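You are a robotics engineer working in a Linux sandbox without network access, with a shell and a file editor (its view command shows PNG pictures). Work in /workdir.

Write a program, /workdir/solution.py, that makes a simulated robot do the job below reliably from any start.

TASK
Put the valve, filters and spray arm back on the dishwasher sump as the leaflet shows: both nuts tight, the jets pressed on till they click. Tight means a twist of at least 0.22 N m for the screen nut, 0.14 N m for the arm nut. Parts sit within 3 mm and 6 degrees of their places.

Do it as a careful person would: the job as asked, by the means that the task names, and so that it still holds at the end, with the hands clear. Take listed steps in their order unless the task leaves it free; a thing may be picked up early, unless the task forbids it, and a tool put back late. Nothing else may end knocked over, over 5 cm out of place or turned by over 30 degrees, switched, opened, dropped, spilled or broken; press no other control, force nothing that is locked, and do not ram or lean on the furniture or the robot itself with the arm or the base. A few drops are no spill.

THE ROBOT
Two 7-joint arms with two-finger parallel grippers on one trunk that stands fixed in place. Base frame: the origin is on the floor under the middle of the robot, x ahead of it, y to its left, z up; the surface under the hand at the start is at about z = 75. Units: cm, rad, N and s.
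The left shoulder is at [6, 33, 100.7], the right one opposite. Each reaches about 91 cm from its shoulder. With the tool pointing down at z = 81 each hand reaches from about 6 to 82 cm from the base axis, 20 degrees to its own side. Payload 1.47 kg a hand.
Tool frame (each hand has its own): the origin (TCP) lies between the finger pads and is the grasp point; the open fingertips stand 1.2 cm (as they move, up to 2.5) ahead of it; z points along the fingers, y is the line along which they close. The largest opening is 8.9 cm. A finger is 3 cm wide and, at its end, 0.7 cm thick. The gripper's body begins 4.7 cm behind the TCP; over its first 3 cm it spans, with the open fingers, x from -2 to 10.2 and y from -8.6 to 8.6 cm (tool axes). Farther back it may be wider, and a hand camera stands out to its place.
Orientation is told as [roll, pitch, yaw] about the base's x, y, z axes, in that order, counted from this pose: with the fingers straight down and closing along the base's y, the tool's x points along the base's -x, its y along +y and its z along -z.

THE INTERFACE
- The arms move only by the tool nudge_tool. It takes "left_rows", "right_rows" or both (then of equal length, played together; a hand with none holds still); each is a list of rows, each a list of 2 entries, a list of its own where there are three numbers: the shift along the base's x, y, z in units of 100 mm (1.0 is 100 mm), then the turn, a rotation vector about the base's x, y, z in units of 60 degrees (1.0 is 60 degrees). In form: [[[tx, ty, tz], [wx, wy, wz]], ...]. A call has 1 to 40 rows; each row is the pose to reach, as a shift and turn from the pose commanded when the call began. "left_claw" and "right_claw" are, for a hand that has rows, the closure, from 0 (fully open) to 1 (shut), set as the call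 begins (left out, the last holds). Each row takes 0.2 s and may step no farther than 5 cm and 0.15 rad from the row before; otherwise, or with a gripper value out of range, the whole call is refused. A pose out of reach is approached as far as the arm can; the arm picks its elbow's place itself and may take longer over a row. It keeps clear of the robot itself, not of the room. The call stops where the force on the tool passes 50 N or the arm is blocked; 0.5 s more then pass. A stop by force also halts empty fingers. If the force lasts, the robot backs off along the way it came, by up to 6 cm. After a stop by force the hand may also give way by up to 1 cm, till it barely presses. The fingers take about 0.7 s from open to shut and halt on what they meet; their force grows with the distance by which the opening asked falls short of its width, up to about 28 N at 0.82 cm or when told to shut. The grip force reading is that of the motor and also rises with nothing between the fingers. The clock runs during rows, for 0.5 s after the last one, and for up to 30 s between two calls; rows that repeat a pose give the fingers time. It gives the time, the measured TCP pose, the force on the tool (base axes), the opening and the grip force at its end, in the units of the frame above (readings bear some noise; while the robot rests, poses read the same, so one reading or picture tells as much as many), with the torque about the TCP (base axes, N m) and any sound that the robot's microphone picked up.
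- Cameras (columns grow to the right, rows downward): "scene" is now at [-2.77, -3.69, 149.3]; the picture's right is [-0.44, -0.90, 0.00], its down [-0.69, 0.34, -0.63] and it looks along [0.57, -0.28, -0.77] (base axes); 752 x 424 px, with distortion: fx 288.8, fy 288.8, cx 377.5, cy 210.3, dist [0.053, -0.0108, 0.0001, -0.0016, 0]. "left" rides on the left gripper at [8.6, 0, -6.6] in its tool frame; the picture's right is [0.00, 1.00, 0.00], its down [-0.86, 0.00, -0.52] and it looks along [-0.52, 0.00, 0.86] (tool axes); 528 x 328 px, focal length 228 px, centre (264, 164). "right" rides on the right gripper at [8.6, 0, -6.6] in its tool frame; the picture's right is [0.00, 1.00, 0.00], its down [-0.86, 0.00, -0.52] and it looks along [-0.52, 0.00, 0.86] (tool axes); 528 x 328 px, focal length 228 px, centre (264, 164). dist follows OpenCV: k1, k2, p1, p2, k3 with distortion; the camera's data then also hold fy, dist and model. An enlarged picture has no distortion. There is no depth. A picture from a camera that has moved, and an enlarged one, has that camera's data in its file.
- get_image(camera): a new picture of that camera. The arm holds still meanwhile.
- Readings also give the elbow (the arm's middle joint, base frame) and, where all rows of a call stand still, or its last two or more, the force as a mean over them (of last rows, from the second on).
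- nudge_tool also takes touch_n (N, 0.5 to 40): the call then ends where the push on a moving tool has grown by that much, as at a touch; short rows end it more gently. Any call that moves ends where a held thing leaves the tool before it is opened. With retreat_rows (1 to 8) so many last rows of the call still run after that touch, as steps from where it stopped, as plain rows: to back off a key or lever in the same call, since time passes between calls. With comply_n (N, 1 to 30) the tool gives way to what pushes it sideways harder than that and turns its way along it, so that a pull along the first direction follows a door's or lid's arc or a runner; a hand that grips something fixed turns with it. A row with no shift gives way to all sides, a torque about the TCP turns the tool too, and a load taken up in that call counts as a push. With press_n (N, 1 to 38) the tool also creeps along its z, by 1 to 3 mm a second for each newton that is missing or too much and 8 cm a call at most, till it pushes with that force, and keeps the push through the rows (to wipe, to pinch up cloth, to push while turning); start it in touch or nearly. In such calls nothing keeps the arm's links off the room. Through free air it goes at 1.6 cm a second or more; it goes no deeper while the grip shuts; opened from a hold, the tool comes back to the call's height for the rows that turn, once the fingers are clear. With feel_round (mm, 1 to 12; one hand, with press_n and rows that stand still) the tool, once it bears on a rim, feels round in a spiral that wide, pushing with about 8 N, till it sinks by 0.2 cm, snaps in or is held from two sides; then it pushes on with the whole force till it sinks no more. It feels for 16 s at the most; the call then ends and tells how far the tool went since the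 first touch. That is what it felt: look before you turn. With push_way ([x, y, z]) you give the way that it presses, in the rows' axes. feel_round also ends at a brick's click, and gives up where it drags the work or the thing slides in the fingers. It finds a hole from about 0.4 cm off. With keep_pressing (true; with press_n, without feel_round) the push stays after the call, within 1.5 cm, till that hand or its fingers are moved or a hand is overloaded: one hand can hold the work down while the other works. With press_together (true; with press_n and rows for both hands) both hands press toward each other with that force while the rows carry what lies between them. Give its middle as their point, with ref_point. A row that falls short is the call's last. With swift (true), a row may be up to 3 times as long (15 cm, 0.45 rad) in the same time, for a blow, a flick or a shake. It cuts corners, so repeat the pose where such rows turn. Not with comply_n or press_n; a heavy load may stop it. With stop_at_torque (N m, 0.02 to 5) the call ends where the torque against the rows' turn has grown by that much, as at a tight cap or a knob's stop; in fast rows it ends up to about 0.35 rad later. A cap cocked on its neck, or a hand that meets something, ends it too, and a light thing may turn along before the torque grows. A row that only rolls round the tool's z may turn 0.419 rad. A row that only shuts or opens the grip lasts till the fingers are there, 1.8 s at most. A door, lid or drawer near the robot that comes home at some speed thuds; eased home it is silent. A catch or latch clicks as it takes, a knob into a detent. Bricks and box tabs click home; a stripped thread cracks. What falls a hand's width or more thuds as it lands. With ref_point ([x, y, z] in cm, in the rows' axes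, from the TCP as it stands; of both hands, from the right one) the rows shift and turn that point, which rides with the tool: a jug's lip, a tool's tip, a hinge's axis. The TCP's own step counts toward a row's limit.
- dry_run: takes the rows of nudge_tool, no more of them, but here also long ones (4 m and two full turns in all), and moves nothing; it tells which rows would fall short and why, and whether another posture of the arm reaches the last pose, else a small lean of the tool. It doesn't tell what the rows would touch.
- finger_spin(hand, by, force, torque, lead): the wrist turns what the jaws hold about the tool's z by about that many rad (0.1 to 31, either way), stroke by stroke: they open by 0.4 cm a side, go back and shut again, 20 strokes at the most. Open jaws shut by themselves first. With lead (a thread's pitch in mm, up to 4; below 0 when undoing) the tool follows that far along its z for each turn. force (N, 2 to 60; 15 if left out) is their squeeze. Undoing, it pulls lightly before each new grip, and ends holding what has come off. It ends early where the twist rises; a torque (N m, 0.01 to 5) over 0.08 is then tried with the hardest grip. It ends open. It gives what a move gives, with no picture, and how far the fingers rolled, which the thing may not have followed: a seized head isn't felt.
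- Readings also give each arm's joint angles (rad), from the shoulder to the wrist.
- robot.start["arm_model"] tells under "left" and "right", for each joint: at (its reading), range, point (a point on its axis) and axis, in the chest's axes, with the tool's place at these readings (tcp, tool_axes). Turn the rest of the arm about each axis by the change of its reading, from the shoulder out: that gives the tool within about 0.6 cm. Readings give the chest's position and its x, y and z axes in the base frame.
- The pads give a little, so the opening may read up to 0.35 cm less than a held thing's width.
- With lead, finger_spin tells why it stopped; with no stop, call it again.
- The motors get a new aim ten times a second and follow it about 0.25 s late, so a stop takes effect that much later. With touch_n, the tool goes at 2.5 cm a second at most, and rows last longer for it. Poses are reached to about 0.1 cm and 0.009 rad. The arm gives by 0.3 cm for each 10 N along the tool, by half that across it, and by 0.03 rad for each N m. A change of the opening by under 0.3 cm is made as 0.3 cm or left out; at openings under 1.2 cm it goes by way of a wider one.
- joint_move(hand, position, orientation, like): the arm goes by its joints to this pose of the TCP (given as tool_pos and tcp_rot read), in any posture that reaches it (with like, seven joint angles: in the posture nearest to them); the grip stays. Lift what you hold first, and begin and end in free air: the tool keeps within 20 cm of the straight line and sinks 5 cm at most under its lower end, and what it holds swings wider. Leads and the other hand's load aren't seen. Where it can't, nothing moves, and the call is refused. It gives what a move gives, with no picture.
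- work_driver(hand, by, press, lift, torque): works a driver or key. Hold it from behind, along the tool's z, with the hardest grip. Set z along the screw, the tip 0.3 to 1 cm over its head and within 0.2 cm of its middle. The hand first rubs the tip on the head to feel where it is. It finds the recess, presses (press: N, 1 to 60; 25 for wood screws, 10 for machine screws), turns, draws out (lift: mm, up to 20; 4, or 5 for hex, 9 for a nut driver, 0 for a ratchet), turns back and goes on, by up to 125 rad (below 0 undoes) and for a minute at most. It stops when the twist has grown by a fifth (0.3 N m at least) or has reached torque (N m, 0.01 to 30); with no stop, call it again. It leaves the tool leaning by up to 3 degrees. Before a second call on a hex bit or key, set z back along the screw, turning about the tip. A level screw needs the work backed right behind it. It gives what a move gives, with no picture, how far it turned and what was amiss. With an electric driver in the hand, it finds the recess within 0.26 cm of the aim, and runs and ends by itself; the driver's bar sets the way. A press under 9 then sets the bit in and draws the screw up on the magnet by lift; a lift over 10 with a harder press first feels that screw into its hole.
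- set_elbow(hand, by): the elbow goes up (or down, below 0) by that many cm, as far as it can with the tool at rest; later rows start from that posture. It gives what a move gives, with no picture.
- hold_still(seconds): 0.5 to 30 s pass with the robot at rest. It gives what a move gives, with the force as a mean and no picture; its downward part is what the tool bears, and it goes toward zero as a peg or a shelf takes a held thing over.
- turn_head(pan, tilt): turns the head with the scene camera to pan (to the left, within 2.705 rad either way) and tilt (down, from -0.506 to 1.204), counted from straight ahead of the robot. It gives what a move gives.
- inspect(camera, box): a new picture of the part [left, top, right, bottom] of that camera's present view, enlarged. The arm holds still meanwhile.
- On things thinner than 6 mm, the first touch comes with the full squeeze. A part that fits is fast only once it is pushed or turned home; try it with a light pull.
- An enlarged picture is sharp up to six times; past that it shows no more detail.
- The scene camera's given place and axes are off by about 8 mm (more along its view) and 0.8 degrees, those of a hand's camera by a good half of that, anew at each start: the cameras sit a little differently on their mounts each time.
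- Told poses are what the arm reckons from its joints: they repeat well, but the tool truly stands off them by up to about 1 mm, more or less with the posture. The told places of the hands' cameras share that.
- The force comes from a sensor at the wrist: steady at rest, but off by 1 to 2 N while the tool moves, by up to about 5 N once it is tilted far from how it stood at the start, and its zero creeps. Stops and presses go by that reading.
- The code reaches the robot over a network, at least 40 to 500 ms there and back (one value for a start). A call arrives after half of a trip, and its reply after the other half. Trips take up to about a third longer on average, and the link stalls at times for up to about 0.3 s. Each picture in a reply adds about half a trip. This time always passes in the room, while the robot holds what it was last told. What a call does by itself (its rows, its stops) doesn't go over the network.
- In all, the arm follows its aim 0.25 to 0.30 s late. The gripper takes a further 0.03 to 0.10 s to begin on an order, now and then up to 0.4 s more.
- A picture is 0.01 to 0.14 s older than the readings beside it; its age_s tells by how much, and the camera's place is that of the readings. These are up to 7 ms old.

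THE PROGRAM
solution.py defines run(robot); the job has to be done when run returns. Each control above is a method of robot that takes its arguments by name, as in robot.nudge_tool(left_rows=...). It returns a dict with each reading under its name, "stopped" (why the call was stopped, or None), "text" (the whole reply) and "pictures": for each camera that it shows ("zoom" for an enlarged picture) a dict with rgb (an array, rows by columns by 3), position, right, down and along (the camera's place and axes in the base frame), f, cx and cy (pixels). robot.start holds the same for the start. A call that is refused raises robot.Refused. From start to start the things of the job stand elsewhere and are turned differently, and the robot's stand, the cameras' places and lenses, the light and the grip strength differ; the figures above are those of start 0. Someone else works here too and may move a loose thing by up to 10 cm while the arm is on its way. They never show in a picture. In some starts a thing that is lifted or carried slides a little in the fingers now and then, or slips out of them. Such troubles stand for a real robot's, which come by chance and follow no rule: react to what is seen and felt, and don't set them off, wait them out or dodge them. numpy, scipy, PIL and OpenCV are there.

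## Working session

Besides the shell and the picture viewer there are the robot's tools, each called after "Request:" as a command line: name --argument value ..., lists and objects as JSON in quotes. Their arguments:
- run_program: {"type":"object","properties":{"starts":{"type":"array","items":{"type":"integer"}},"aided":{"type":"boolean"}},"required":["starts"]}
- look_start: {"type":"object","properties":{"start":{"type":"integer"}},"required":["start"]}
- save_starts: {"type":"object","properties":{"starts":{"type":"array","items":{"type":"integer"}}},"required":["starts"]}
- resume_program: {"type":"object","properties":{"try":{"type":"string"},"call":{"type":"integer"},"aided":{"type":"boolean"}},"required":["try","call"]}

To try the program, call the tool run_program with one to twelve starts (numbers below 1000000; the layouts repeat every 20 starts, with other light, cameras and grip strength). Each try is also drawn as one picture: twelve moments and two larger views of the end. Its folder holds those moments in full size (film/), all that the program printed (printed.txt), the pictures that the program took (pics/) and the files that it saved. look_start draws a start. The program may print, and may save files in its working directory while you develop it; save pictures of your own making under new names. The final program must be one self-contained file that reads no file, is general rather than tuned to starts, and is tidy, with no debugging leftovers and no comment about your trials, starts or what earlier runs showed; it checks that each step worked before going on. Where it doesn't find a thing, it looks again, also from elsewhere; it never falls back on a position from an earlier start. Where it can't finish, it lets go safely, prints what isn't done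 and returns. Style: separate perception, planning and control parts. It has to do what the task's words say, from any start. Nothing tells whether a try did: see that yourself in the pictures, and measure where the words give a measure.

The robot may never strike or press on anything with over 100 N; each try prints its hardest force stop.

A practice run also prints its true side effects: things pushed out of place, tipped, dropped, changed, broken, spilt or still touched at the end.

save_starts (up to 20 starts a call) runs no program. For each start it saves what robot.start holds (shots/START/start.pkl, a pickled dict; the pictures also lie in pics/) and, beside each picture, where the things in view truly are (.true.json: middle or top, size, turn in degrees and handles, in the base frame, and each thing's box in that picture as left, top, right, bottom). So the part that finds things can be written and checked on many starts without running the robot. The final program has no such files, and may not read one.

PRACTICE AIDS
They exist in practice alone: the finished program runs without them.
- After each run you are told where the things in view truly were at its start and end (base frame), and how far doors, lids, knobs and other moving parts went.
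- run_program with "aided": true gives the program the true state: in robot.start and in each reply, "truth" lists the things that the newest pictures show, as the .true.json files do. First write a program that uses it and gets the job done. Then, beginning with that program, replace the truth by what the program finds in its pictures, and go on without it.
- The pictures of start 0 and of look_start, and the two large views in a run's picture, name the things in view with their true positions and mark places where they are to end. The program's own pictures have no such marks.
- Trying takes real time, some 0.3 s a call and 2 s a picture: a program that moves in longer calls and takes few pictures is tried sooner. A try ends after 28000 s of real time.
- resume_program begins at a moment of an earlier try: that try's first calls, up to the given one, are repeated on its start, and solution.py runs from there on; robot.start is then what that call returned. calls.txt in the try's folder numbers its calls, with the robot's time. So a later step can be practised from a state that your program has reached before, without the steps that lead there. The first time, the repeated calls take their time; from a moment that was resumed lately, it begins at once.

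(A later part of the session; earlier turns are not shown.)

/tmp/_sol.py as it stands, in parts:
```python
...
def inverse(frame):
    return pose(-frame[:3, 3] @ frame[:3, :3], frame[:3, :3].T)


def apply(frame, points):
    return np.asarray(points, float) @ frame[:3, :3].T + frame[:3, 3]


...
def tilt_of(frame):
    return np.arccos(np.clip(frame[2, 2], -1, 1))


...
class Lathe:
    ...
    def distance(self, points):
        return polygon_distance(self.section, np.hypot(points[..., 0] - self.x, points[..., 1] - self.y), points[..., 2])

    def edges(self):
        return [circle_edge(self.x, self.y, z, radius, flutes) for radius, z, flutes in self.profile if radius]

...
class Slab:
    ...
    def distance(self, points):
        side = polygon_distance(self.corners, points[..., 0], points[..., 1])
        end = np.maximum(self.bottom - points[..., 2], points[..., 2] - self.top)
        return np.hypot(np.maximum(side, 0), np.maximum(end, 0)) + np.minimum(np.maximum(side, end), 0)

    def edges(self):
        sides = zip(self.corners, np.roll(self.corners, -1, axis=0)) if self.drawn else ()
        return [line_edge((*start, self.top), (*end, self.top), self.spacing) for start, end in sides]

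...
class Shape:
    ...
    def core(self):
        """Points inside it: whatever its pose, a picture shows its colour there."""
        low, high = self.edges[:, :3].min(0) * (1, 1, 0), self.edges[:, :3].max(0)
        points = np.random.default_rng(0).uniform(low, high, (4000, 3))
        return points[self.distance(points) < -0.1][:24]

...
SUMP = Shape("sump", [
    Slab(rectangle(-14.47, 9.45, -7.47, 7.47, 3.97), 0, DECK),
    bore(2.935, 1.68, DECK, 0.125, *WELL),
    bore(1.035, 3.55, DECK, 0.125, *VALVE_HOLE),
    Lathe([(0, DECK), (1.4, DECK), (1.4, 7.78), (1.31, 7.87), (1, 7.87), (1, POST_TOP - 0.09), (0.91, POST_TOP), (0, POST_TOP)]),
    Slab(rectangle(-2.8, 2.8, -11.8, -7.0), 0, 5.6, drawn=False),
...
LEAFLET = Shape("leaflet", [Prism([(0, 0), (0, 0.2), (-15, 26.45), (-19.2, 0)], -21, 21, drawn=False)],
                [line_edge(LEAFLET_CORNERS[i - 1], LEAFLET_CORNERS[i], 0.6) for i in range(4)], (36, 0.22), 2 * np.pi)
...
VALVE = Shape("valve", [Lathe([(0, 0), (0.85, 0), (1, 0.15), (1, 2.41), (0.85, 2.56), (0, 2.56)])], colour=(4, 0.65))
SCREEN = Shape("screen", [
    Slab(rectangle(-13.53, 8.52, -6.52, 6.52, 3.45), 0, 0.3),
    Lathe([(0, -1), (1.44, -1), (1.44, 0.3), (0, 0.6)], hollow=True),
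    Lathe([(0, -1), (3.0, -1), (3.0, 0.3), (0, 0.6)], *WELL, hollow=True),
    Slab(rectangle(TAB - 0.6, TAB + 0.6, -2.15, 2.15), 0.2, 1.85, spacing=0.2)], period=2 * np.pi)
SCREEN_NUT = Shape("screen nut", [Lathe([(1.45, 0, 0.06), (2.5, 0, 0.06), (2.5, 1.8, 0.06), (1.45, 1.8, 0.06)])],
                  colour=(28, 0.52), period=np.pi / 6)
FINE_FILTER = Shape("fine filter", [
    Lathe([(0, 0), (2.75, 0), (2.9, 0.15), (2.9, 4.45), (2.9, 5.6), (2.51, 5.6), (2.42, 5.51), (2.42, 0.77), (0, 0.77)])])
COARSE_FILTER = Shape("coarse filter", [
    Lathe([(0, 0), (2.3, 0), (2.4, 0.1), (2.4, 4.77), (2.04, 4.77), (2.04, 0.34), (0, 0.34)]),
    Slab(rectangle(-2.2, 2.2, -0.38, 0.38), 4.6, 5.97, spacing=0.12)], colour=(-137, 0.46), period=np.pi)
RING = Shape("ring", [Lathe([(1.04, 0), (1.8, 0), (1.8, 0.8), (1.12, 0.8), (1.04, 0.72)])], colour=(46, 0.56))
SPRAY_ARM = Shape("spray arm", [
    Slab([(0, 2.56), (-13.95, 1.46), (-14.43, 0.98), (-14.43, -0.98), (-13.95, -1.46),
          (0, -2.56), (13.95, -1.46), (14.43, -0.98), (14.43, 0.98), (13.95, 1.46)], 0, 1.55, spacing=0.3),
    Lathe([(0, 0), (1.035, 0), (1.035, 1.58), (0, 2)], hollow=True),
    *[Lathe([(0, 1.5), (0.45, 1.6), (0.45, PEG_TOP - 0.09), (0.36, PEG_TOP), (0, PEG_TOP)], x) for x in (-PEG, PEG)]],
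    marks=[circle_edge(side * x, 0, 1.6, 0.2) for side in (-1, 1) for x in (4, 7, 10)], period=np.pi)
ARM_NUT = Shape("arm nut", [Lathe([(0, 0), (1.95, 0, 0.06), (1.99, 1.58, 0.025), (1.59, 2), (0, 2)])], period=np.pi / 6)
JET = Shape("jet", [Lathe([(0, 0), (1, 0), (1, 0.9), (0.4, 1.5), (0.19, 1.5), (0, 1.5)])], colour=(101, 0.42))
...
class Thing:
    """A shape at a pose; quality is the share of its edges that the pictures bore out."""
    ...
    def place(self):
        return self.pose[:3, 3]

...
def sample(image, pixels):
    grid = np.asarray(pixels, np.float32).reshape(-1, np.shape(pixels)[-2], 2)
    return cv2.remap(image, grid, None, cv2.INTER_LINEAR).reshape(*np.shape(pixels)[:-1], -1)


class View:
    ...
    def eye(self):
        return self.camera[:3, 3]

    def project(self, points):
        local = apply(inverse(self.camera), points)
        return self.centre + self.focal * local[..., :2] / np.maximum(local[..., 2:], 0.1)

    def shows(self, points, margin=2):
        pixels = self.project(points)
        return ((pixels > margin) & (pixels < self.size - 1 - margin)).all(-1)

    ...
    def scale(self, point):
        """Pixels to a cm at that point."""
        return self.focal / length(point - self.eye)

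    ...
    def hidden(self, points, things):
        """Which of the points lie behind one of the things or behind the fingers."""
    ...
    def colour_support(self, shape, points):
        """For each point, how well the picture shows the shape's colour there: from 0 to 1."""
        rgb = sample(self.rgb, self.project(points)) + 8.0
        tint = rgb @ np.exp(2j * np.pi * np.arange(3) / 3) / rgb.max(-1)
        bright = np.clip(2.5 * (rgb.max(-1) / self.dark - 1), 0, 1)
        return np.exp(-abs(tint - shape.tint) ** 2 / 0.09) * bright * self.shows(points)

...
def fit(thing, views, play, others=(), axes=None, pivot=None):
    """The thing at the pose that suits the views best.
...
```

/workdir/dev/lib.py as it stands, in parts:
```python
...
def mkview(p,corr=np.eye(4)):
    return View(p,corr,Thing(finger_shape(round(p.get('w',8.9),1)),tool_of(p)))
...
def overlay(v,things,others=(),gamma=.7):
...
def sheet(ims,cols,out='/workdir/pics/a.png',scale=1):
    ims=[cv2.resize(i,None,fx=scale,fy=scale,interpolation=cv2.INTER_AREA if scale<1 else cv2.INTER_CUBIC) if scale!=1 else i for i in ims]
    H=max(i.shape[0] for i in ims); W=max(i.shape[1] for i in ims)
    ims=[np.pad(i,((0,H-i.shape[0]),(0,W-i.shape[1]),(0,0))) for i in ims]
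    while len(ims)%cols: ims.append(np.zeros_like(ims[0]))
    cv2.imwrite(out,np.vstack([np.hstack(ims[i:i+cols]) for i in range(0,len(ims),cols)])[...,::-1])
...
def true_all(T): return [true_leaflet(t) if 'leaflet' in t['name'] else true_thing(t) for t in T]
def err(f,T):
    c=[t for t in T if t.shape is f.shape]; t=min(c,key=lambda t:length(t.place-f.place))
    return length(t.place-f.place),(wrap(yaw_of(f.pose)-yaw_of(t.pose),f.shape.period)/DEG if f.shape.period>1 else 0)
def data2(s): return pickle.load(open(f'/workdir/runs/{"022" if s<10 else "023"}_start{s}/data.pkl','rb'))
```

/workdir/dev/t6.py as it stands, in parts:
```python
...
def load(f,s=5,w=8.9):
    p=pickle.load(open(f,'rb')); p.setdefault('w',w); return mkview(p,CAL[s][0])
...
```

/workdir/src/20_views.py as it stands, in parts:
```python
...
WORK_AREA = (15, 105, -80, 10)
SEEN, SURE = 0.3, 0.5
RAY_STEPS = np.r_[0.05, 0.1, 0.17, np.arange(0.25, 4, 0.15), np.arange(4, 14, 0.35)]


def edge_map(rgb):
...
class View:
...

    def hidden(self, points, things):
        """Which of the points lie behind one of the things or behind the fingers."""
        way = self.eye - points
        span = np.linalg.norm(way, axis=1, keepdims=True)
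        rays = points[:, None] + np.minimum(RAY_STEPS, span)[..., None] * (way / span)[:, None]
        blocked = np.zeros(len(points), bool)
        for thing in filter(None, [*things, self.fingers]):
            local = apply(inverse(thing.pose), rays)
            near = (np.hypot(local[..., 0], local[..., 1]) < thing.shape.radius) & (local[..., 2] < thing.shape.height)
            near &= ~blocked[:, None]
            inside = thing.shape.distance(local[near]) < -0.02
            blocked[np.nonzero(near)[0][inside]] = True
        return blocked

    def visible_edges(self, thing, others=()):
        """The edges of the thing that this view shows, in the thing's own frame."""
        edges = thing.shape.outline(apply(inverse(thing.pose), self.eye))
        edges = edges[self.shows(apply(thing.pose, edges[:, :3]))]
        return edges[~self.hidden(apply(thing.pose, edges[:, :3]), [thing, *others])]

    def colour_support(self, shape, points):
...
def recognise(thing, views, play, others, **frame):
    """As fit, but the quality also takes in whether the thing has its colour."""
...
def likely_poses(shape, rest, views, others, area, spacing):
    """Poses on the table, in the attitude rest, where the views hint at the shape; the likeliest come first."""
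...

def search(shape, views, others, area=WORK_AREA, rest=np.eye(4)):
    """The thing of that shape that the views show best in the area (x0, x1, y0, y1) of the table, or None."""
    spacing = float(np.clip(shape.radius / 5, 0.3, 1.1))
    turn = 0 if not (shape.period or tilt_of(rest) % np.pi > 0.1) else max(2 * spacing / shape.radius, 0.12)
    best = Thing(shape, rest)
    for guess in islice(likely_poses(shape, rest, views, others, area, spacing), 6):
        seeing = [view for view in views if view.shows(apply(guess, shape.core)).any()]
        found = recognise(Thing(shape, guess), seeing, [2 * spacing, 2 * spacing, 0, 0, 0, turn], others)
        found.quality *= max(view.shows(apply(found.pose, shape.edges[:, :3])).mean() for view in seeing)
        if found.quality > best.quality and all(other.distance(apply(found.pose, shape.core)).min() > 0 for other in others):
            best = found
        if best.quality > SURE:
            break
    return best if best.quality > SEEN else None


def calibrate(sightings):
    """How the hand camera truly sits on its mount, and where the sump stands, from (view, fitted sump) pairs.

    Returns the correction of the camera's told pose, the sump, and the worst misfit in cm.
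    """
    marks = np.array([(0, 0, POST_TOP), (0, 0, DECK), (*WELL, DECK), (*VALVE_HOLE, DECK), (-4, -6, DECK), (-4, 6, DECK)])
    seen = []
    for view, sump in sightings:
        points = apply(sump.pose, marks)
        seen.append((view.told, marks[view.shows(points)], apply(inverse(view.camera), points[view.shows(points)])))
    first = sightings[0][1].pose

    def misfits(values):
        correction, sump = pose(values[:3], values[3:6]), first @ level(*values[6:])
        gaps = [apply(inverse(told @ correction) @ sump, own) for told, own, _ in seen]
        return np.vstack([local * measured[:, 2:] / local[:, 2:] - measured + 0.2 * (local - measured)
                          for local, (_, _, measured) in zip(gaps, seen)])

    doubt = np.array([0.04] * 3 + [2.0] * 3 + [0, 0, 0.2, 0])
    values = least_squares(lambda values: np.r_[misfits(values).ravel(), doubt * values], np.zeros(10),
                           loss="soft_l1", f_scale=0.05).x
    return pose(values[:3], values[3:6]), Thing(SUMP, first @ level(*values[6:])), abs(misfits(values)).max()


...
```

```bash
cd /workdir && python3 - <<'EOF'
import pickle
c=pickle.load(open('/tmp/cal_0.pkl','rb')); c.update(pickle.load(open('/tmp/cal_10.pkl','rb'))); pickle.dump(c,open('dev/cal2.pkl','wb'))
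EOF
cat > dev/s4.py <<'EOF'
exec(open('/workdir/dev/geo.py').read())
C2=pickle.load(open('/workdir/dev/cal2.pkl','rb'))
ims=[]
for s in map(int,sys.argv[1:]):
    D=data2(s); T=true_all(D['truth'])
    vs=[mkview(D['pics'][f'sv{k}'],C2[s][0] if s!=15 else np.eye(4)) for k in range(5)]
    for t in T:
        if t.shape not in (JET,SPRAY_ARM,SUMP): continue
        line=f'{s} {t.shape.name}'; O=[o for o in T if o is not t]
        for k,v in enumerate(vs):
            cov=v.shows(apply(t.pose,t.shape.edges[:,:3])).mean()
            if cov<.5: continue
            f=fit(t,[v],[.6,.6,0,0,0,.03*(t.shape.period>1)],O); core=apply(f.pose,t.shape.core); core=core[v.shows(core)&~v.hidden(core,O)]
            col=v.colour_support(t.shape,core).mean() if len(core) else -1
            rgb=sample(v.rgb,v.project(core)).mean(0) if len(core) else 0
            line+=f' | v{k} sc {v.scale(t.middle):.1f} cov {cov:.1f} q {f.quality:.2f} col {col:.2f}'
            if t.shape is JET: line+=f' {np.round(rgb)} d{v.dark:.0f}'
        print(line)
    ims+=[overlay(v,[]) for v in vs[:4]]
sheet(ims,4,scale=.8)
EOF
OMP_NUM_THREADS=1 python3 dev/s4.py 0 15 17
```

```text
0 spray arm | v0 sc 4.8 cov 0.8 q 0.41 col 0.97 | v1 sc 4.5 cov 0.5 q 0.42 col 0.93 | v2 sc 5.0 cov 0.5 q 0.42 col 0.97 | v3 sc 5.0 cov 1.0 q 0.45 col 0.97 | v4 sc 4.9 cov 0.6 q 0.49 col 0.98
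0 jet | v0 sc 4.1 cov 1.0 q 0.38 col 0.88 [62. 97. 46.] d60 | v3 sc 4.8 cov 1.0 q 0.47 col 0.90 [ 65. 101.  48.] d63 | v4 sc 4.5 cov 1.0 q 0.01 col 0.00 [28. 23. 18.] d61
0 jet | v0 sc 3.8 cov 1.0 q 0.30 col 0.89 [ 86. 123.  71.] d60 | v1 sc 5.0 cov 1.0 q 0.36 col 0.91 [ 97. 142.  81.] d61 | v2 sc 4.0 cov 1.0 q 0.39 col 0.91 [ 82. 126.  67.] d60 | v3 sc 3.9 cov 1.0 q 0.27 col 0.71 [63. 90. 46.] d63
0 sump | v0 sc 5.0 cov 1.0 q 0.62 col 0.95 | v3 sc 5.8 cov 1.0 q 0.72 col 0.95 | v4 sc 5.9 cov 0.9 q 0.59 col 0.99
15 spray arm | v0 sc 4.9 cov 0.8 q 0.43 col 0.69 | v3 sc 5.1 cov 1.0 q 0.41 col 0.68 | v4 sc 4.9 cov 0.6 q 0.44 col 0.70
15 jet | v0 sc 4.4 cov 1.0 q 0.40 col 0.34 [51. 64. 31.] d58 | v1 sc 4.7 cov 1.0 q 0.41 col 0.72 [52. 70. 32.] d55 | v2 sc 5.1 cov 1.0 q 0.38 col 0.71 [77. 98. 49.] d65 | v3 sc 4.3 cov 1.0 q 0.32 col 0.42 [58. 72. 40.] d58
15 jet | v0 sc 4.5 cov 1.0 q 0.35 col 0.77 [70. 94. 45.] d58 | v1 sc 5.3 cov 1.0 q 0.44 col 0.67 [66. 90. 44.] d55 | v2 sc 4.7 cov 1.0 q 0.44 col 0.66 [68. 92. 42.] d65 | v3 sc 4.8 cov 1.0 q 0.33 col 0.69 [74. 93. 49.] d58
15 sump | v0 sc 5.2 cov 1.0 q 0.62 col 0.77 | v3 sc 6.0 cov 1.0 q 0.55 col 0.79 | v4 sc 5.8 cov 0.7 q 0.35 col 0.78
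17 spray arm | v3 sc 4.7 cov 1.0 q 0.43 col 0.92 | v4 sc 4.8 cov 0.8 q 0.28 col 0.49
17 jet | v1 sc 3.9 cov 1.0 q 0.41 col 0.94 [ 73. 119.  60.] d61 | v2 sc 4.9 cov 1.0 q 0.39 col 0.84 [64. 95. 52.] d55 | v3 sc 3.8 cov 1.0 q 0.01 col 0.00 [38. 35. 33.] d53
17 jet | v1 sc 4.1 cov 1.0 q 0.48 col 0.95 [ 79. 122.  62.] d61 | v2 sc 5.1 cov 1.0 q 0.48 col 0.85 [ 73. 110.  57.] d55 | v3 sc 4.2 cov 1.0 q 0.11 col 0.00 [39. 36. 34.] d53
17 sump | v0 sc 5.2 cov 0.9 q 0.71 col 0.94 | v3 sc 5.8 cov 1.0 q 0.74 col 0.95 | v4 sc 6.0 cov 0.9 q 0.67 col 0.99
```

View /workdir/pics/a.png

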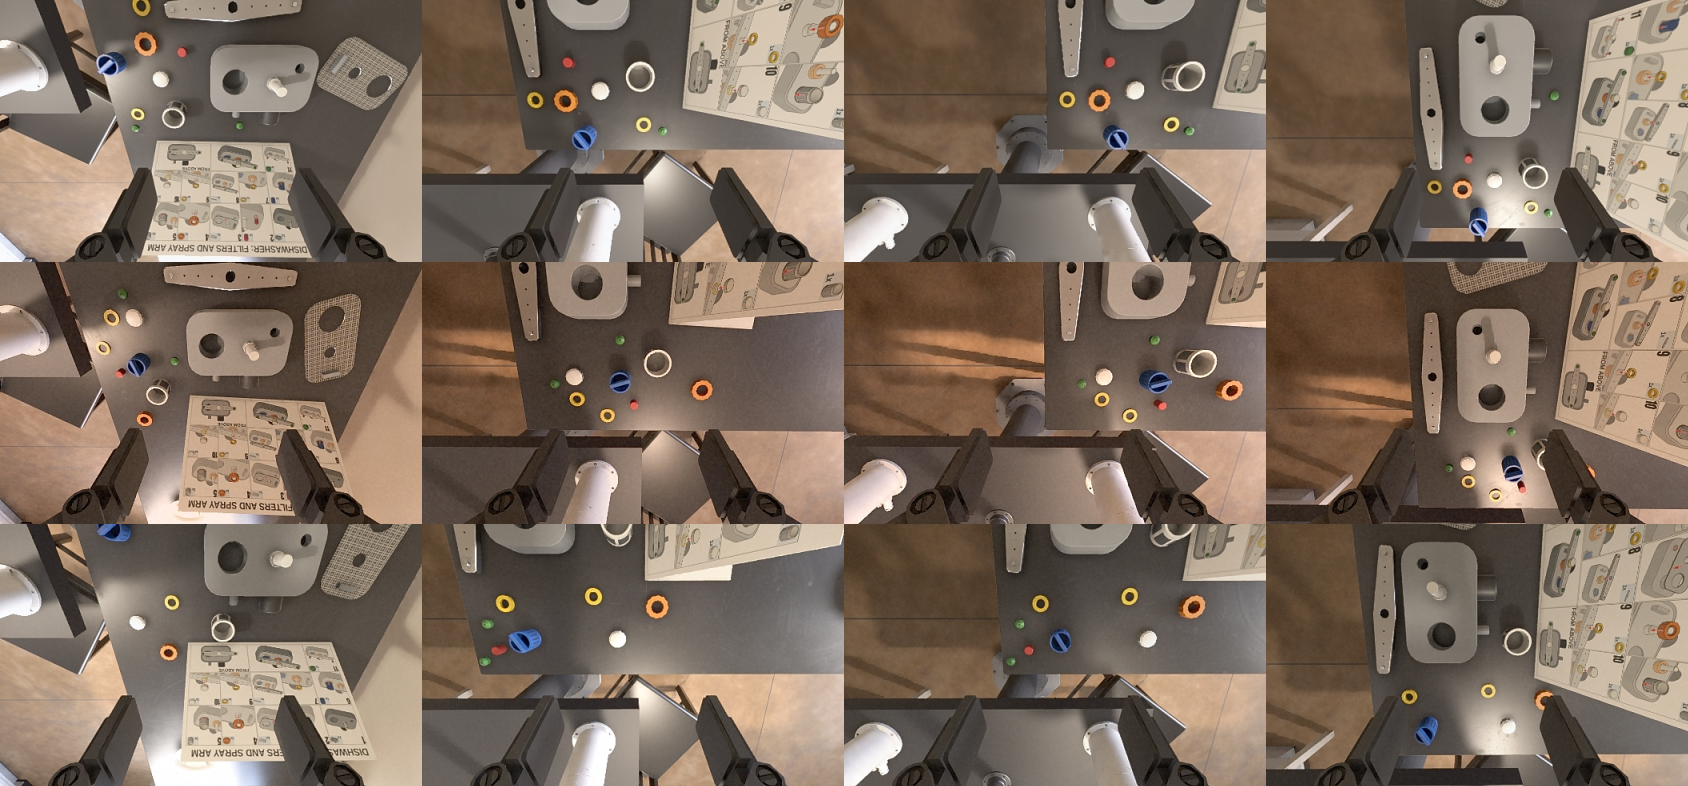

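```bash
cd /workdir && python3 - <<'EOF'
import re
p='src/20_views.py'; s=open(p).read()
old=s[s.index('    def hidden(self'):s.index('    def visible_edges')]
new='''    def hidden(self, points, things):
        """Which of the points lie behind one of the things or behind the fingers."""
        way = self.eye - points
        span = np.linalg.norm(way, axis=1, keepdims=True)
        blocked = np.zeros(len(points), bool)
        for thing in filter(None, [*things, self.fingers]):
            steps = np.maximum(span - FINGER_STEPS, 0.05) if thing is self.fingers else np.minimum(RAY_STEPS, span)
            local = apply(inverse(thing.pose), points[:, None] + steps[..., None] * (way / span)[:, None])
            near = (np.hypot(local[..., 0], local[..., 1]) < thing.shape.radius) & (local[..., 2] < thing.shape.height)
            near &= ~blocked[:, None]
            inside = thing.shape.distance(local[near]) < -0.02
            blocked[np.nonzero(near)[0][inside]] = True
        return blocked

    def clear_share(self, thing, others):
        """The share of the thing that lies in the picture with nothing else before it."""
        core = apply(thing.pose, thing.shape.core)
        return (self.shows(core) & ~self.hidden(core, others)).mean()

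'''
s=s.replace(old,new)
s=s.replace('''np.arange(4, 14, 0.35)]
''','''np.arange(4, 14, 0.35)]
FINGER_STEPS = np.arange(6, 16, 0.15)
''')
old=s[s.index('def search('):s.index('def calibrate')]
new='''def search(shape, views, others, area=WORK_AREA, rest=np.eye(4)):
    """The thing of that shape that the views show best in the area (x0, x1, y0, y1) of the table, or None."""
    spacing = float(np.clip(shape.radius / 5, 0.3, 1.1))
    turn = 0 if not (shape.period or tilt_of(rest) % np.pi > 0.1) else max(2 * spacing / shape.radius, 0.12)
    best = Thing(shape, rest)
    for guess in islice(likely_poses(shape, rest, views, others, area, spacing), 6):
        guess = Thing(shape, guess)
        for view in sorted(views, key=lambda view: -view.clear_share(guess, others) ** 2 * view.scale(guess.middle))[:2]:
            found = recognise(guess, [view], [2 * spacing, 2 * spacing, 0, 0, 0, turn], others)
            found.quality *= view.clear_share(found, others)
            apart = all(other.distance(apply(found.pose, shape.core)).min() > 0 for other in others)
            if apart and found.quality > best.quality:
                best = found
        if best.quality > SURE:
            break
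    return best if best.quality > SEEN else None


'''
s=s.replace(old,new)
open(p,'w').write(s)
EOF
cat > dev/s3.py <<'EOF'
exec(open('/workdir/dev/geo.py').read())
SEEN=0.0
out={}
for s in map(int,sys.argv[1:]):
    D=data2(s); T=true_all(D['truth']); found=[]; line=f'{s:2d}'; t0=time.time()
    vs=[mkview(D['pics'][f'sv{k}']) for k in range(5)]
    for sh in [LEAFLET,SUMP,SCREEN,SPRAY_ARM,COARSE_FILTER,SCREEN_NUT,FINE_FILTER,RING,RING,VALVE,JET,JET,ARM_NUT]:
        if sh is SCREEN:
            cur=found[-1]; cv=[mkview(D['pics'][f'c{i}']) for i in range(5)]; t1=time.time()
            for play in ([1,1,.6,0,0,.04],[.2,.2,.2,.01,.01,.01]):
                si=[(v,fit(cur,[v],play)) for v in cv]
                corr,cur,worst=calibrate(si)
                for v in cv+vs: v.camera=v.told@corr
            found[-1]=cur; out[s]=(corr,cur.pose)
        t1=time.time(); f=search(sh,vs,found)
        if f is None: line+=f' | {sh.name[:3]} NONE'; continue
        e,a=err(f,T); found.append(f); line+=f' | {sh.name[:3]} {f.quality:.2f}'+(f' {e:.1f}' if e>.4 else '')+(f' {a:.0f}d' if abs(a)>3 else '')+('!!!' if e>1.6 else '')
    line+=f' {time.time()-t0:.0f}s\n    false:'
    for sh in [SPRAY_ARM,COARSE_FILTER,SCREEN_NUT,FINE_FILTER,RING,VALVE,JET,ARM_NUT]:
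        f=search(sh,vs,found)
        if f is not None: line+=f' {sh.name[:3]} {f.quality:.2f}'+(f' {f.place[:2].round()}' if f.quality>.2 else '')
    print(line,flush=True)
pickle.dump(out,open(f'/tmp/cal_{sys.argv[1]}.pkl','wb'))
EOF
export OMP_NUM_THREADS=1
(timeout 570 python3 dev/s3.py 0 1 4 5 9 > /tmp/a.txt 2>&1 & sleep 1; timeout 570 python3 dev/s3.py 15 16 17 18 19 > /tmp/b.txt 2>&1; wait); cat /tmp/a.txt /tmp/b.txt
```

```text
 0 | lea 0.54 0.6 | sum 0.64 0.8 | scr 0.81 | spr 0.44 | coa 0.49 | scr 0.65 | fin 0.67 | rin 0.81 | rin 0.74 | val 0.68 | jet 0.44 | jet 0.37 | arm 0.70 81s
    false: spr 0.16 coa 0.05 scr 0.14 fin 0.11 val 0.18 jet 0.18 arm 0.27 [ 23. -31.]
 1 | lea 0.71 0.5 | sum 0.68 | scr 0.78 | spr 0.43 | coa 0.54 | scr 0.64 | fin 0.66 | rin 0.75 | rin 0.77 | val 0.77 | jet 0.49 | jet 0.48 | arm 0.64 87s
    false: spr 0.07 coa 0.06 scr 0.20 fin 0.26 [ 62. -68.] rin 0.27 [ 75. -73.] val 0.44 [ 85. -70.] arm 0.43 [ 96. -67.]
 4 | lea 0.66 0.5 | sum 0.64 | scr 0.79 | spr 0.42 | coa 0.49 | scr 0.66 | fin 0.67 | rin 0.73 | rin 0.69 | val 0.68 | jet 0.49 | jet 0.42 | arm 0.66 56s
    false: scr 0.13 fin 0.38 [ 75. -77.] val 0.20 arm 0.34 [ 59. -77.]
 5 | lea 0.60 0.8 | sum 0.65 0.6 | scr 0.78 | spr 0.40 | coa 0.49 | scr 0.62 | fin 0.68 | rin 0.71 | rin 0.63 | val 0.75 | jet 0.49 | jet 0.47 | arm 0.62 60s
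    false: spr 0.19 scr 0.03 fin 0.11 rin 0.05 val 0.18 arm 0.09
 9 | lea 0.57 | sum 0.62 | scr 0.77 | spr 0.40 | coa 0.59 | scr 0.65 | fin 0.68 | rin 0.79 | rin 0.76 | val 0.74 | jet 0.47 | jet 0.44 | arm 0.70 53s
    false: spr 0.13 scr 0.24 [ 81. -79.] fin 0.22 [ 78. -74.] val 0.26 [ 76. -75.] arm 0.45 [ 61. -76.]
15 | lea 0.48 0.6 | sum 0.54 0.7 | scr 0.66 | spr 0.39 | coa 0.42 | scr 0.57 | fin 0.78 | rin 0.77 | rin 0.73 | val 0.62 | jet 0.37 | jet 0.34 | arm 0.64 82s
    false: spr 0.11 scr 0.05 fin 0.20 rin 0.10 val 0.18 arm 0.02
16 | lea 0.65 | sum 0.65 | scr 0.79 | spr 0.39 | coa 0.56 | scr 0.66 | fin 0.63 | rin 0.72 | rin 0.67 | val 0.71 | jet 0.42 | jet 0.36 | arm 0.64 88s
    false: spr 0.16 coa 0.03 scr 0.18 fin 0.20 [ 53. -75.] rin 0.04 val 0.27 [ 54. -79.] jet 0.16 arm 0.40 [ 49. -76.]
17 | lea 0.58 0.7 | sum 0.68 0.8 | scr 0.77 | spr 0.41 | coa 0.53 | scr 0.71 | fin 0.65 | rin 0.77 | rin 0.79 | val 0.65 | jet 0.47 | jet 0.39 | arm 0.68 54s
    false: spr 0.13 scr 0.23 [ 73. -78.] fin 0.27 [ 66. -77.] val 0.25 [ 62. -77.] arm 0.49 [ 73. -77.]
18 | lea 0.53 0.6 | sum 0.65 | scr 0.78 | spr 0.41 | coa 0.47 | scr 0.64 | fin 0.60 | rin 0.68 | rin 0.50 | val 0.59 | jet 0.45 | jet 0.43 | arm 0.61 62s
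    false: spr 0.20 [103. -58.] coa 0.04 fin 0.18 val 0.16 jet 0.18 arm 0.13
19 | lea 0.57 0.8 | sum 0.63 | scr 0.76 | spr 0.42 | coa 0.43 3d | scr 0.66 | fin 0.71 | rin 0.78 | rin 0.72 | val 0.64 | jet 0.47 | jet 0.41 | arm 0.64 60s
    false: spr 0.16 coa 0.03 fin 0.18 rin 0.08 val 0.21 [ 43. -39.] arm 0.38 [101. -80.]
```

```bash
cd /workdir && tail -n 32 runs/021_start5/printed.txt | cut -c1-260; grep -n "finger_spin" -A2 runs/011_start5/calls.txt | head -20 | cut -c1-300; grep -h "rose\|stopped" runs/011_start5/printed.txt | cut -c1-420 | tail -8
```

```text
grip 515.8 [ 40.05 -13.12  77.78] F [ 0.  -0.1  0.7] T [ 0.03 -0.01  0.02] w 1.99 28.1 
in hand [ 0.069 -0.081 -0.012] 0.005022432574988785 0.7185572981834412
peg [ 51.814 -29.955  86.388] 0.6294279098510742
[-0.07 -0.01 -0.83] 527.3 [ 51.69 -29.89  88.33] F [0.3 0.  3. ] T [ 0.   -0.03  0.01] w 1.99 28.0 
[-0.06 -0.   -0.94] 528.8 [ 51.69 -29.88  88.22] F [1.2 0.  4.8] T [ 0.02 -0.05  0.  ] w 1.99 28.0 
[-0.05  0.   -1.03] 530.2 [ 51.69 -29.88  88.13] F [-0.3  0.3  7. ] T [-0.02  0.04  0.01] w 1.99 27.7 
[-0.06  0.02 -1.13] 531.6 [ 51.68 -29.86  88.03] F [-0.4  0.1  8.4] T [0.   0.05 0.  ] w 1.99 27.8 
[-0.04  0.01 -1.21] 533.1 [ 51.69 -29.87  87.95] F [ 0.9  0.5 10.2] T [-0.04 -0.06  0.02] w 1.99 28.1 
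[-0.05  0.04 -1.46] 534.5 [ 51.68 -29.84  87.7 ] F [ 0.9 -0.2  9.7] T [ 0.05 -0.14  0.02] w 1.99 27.4 ['heard: snap']
unload 536.4 [ 51.67 -29.87  88.07] F [3.9 0.1 0.6] T [ 0.02 -0.06  0.01] w 1.99 27.8 
    [('spray arm', [64.5, -30.0, 85.3], 180.0, 2), ('spray jet', [51.6, -30.0, 86.0], -2.0, 0), ('spray jet', [45.8, -19.1, 75.7], -43.0, 0)]
    [('spray arm', [64.6, -30.0, 85.2], -180.0, 0), ('arm nut', [64.5, -30.0, 87.7], 28.0, 0), ('spray jet', [51.8, -30.0, 86.5], -2.0, 2), ('spray jet', [45.8, -19.1, 75.7], -43.0, 0), ('dishwasher sump', [62.0, -32.1, 81.4], -180.0, 0)]
[ 0.051  0.485 -0.     1.676  0.     0.98   0.051] None None
hub 551.2 [ 64.64 -29.99  86.84] F [0.1 0.1 0.8] T [-0.02  0.01  0.02] w 5.21 27.3 
turned 554.8 [ 64.61 -30.01  86.84] F [-0.6 -0.1  0.7] T [ 0.02 -0.03  0.01] w 5.21 27.1 
    [('spray arm', [64.5, -30.0, 85.2], -90.0, 0), ('arm nut', [64.5, -30.0, 87.7], 28.0, 0)]
hub 571.5 [ 64.6  -30.04  86.89] F [0.1 0.  1. ] T [0.01 0.02 0.  ] w 5.21 27.1 
turned 575.2 [ 64.58 -30.03  86.89] F [-0.3 -0.4  1.1] T [0.01 0.   0.01] w 5.21 27.2 
    [('spray arm', [64.6, -30.0, 85.2], 0.0, 0), ('arm nut', [64.5, -30.0, 87.7], 28.0, 0)]
jet [ 46.051 -19.083  75.027] 0.8518344759941101
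grip 589.1 [ 46.06 -19.08  77.79] F [ 0.2 -0.2  0.7] T [0.05 0.01 0.02] w 1.96 28.1 
in hand [ 0.054 -0.055 -0.013] 0.0046950435246759506 0.7058081030845642
peg [ 51.9   -30.057  86.393] 0.6065812706947327
[-0.13 -0.01 -0.86] 600.5 [ 51.72 -30.01  88.31] F [-0.7  0.   3.3] T [ 0.03 -0.02  0.01] w 1.96 27.1 
[-0.14 -0.01 -0.91] 601.9 [ 51.71 -30.01  88.26] F [-1.7 -0.1  5.3] T [0.02 0.02 0.  ] w 1.96 27.7 
[-0.11  0.01 -1.  ] 603.4 [ 51.73 -29.99  88.17] F [-0.3 -0.2  7. ] T [ 0.05 -0.04  0.01] w 1.96 28.1 
[-0.14  0.02 -1.12] 604.8 [ 51.7  -29.98  88.05] F [ 0.1 -0.6  8.5] T [ 0.05 -0.05  0.  ] w 1.96 28.0 
[-0.13  0.05 -1.19] 606.3 [ 51.7  -29.96  87.98] F [ 0.  -0.1 10.6] T [ 0.03 -0.05  0.02] w 1.96 27.9 
[-0.12  0.03 -1.5 ] 607.7 [ 51.71 -29.98  87.67] F [ 0.4  0.2 10.5] T [ 0.01 -0.08  0.03] w 1.96 28.1 ['heard: snap']
unload 609.5 [ 51.67 -30.02  88.05] F [ 2.6 -0.4  0.5] T [ 0.1  -0.11  0.03] w 1.96 27.7 
    [('spray arm', [64.5, -30.0, 85.3], 1.0, 2), ('spray jet', [77.2, -29.9, 87.0], 179.0, 4), ('spray jet', [51.6, -30.2, 86.0], 47.0, 1)]
    [('spray arm', [64.6, -30.0, 85.2], 1.0, 0), ('arm nut', [64.5, -30.0, 87.7], 28.0, 0), ('spray jet', [77.4, -29.9, 86.5], 179.0, 2), ('spray jet', [51.8, -30.1, 86.5], 47.0, 2), ('dishwasher sump', [62.0, -32.1, 81.4], -180.0, 0)]
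69:69 134.8 s finger_spin
70:70 163.4 s finger_spin
71-71 163.7 s get_image
72:72 192.5 s finger_spin
73-73 192.8 s get_image
74:74 226.9 s finger_spin
75-75 229.2 s nudge_tool
76-76 230.7 s nudge_tool
--
194:194 436.8 s finger_spin
195-195 437.1 s get_image
196:196 466.4 s finger_spin
197-197 466.7 s get_image
198:198 503.3 s finger_spin
199-199 503.6 s get_image
200-200 505.1 s nudge_tool
lower 407.4 [64.47, -30.04, 90.36] [0.0, 0.0, 3.136] F [-0.2, 0.0, 0.8] T [0.02, -0.05, 0.0] w 3.95 27.6 ["stopped in row 8 (right hand): the force on the tool changed by as much as was asked; the commanded pose now lies on the row's line, as far along as the tool got"]
spin 503.3 [64.51, -30.01, 89.89] [0.005, 0.012, -3.053] F [-0.1, -0.4, 0.5] T [0.07, -0.02, 0.02] w 5.88 0.1 ['fingers rolled: 5.934', 'strokes: 5', 'stopped: the twist at the wrist rose to the torque asked for']
```

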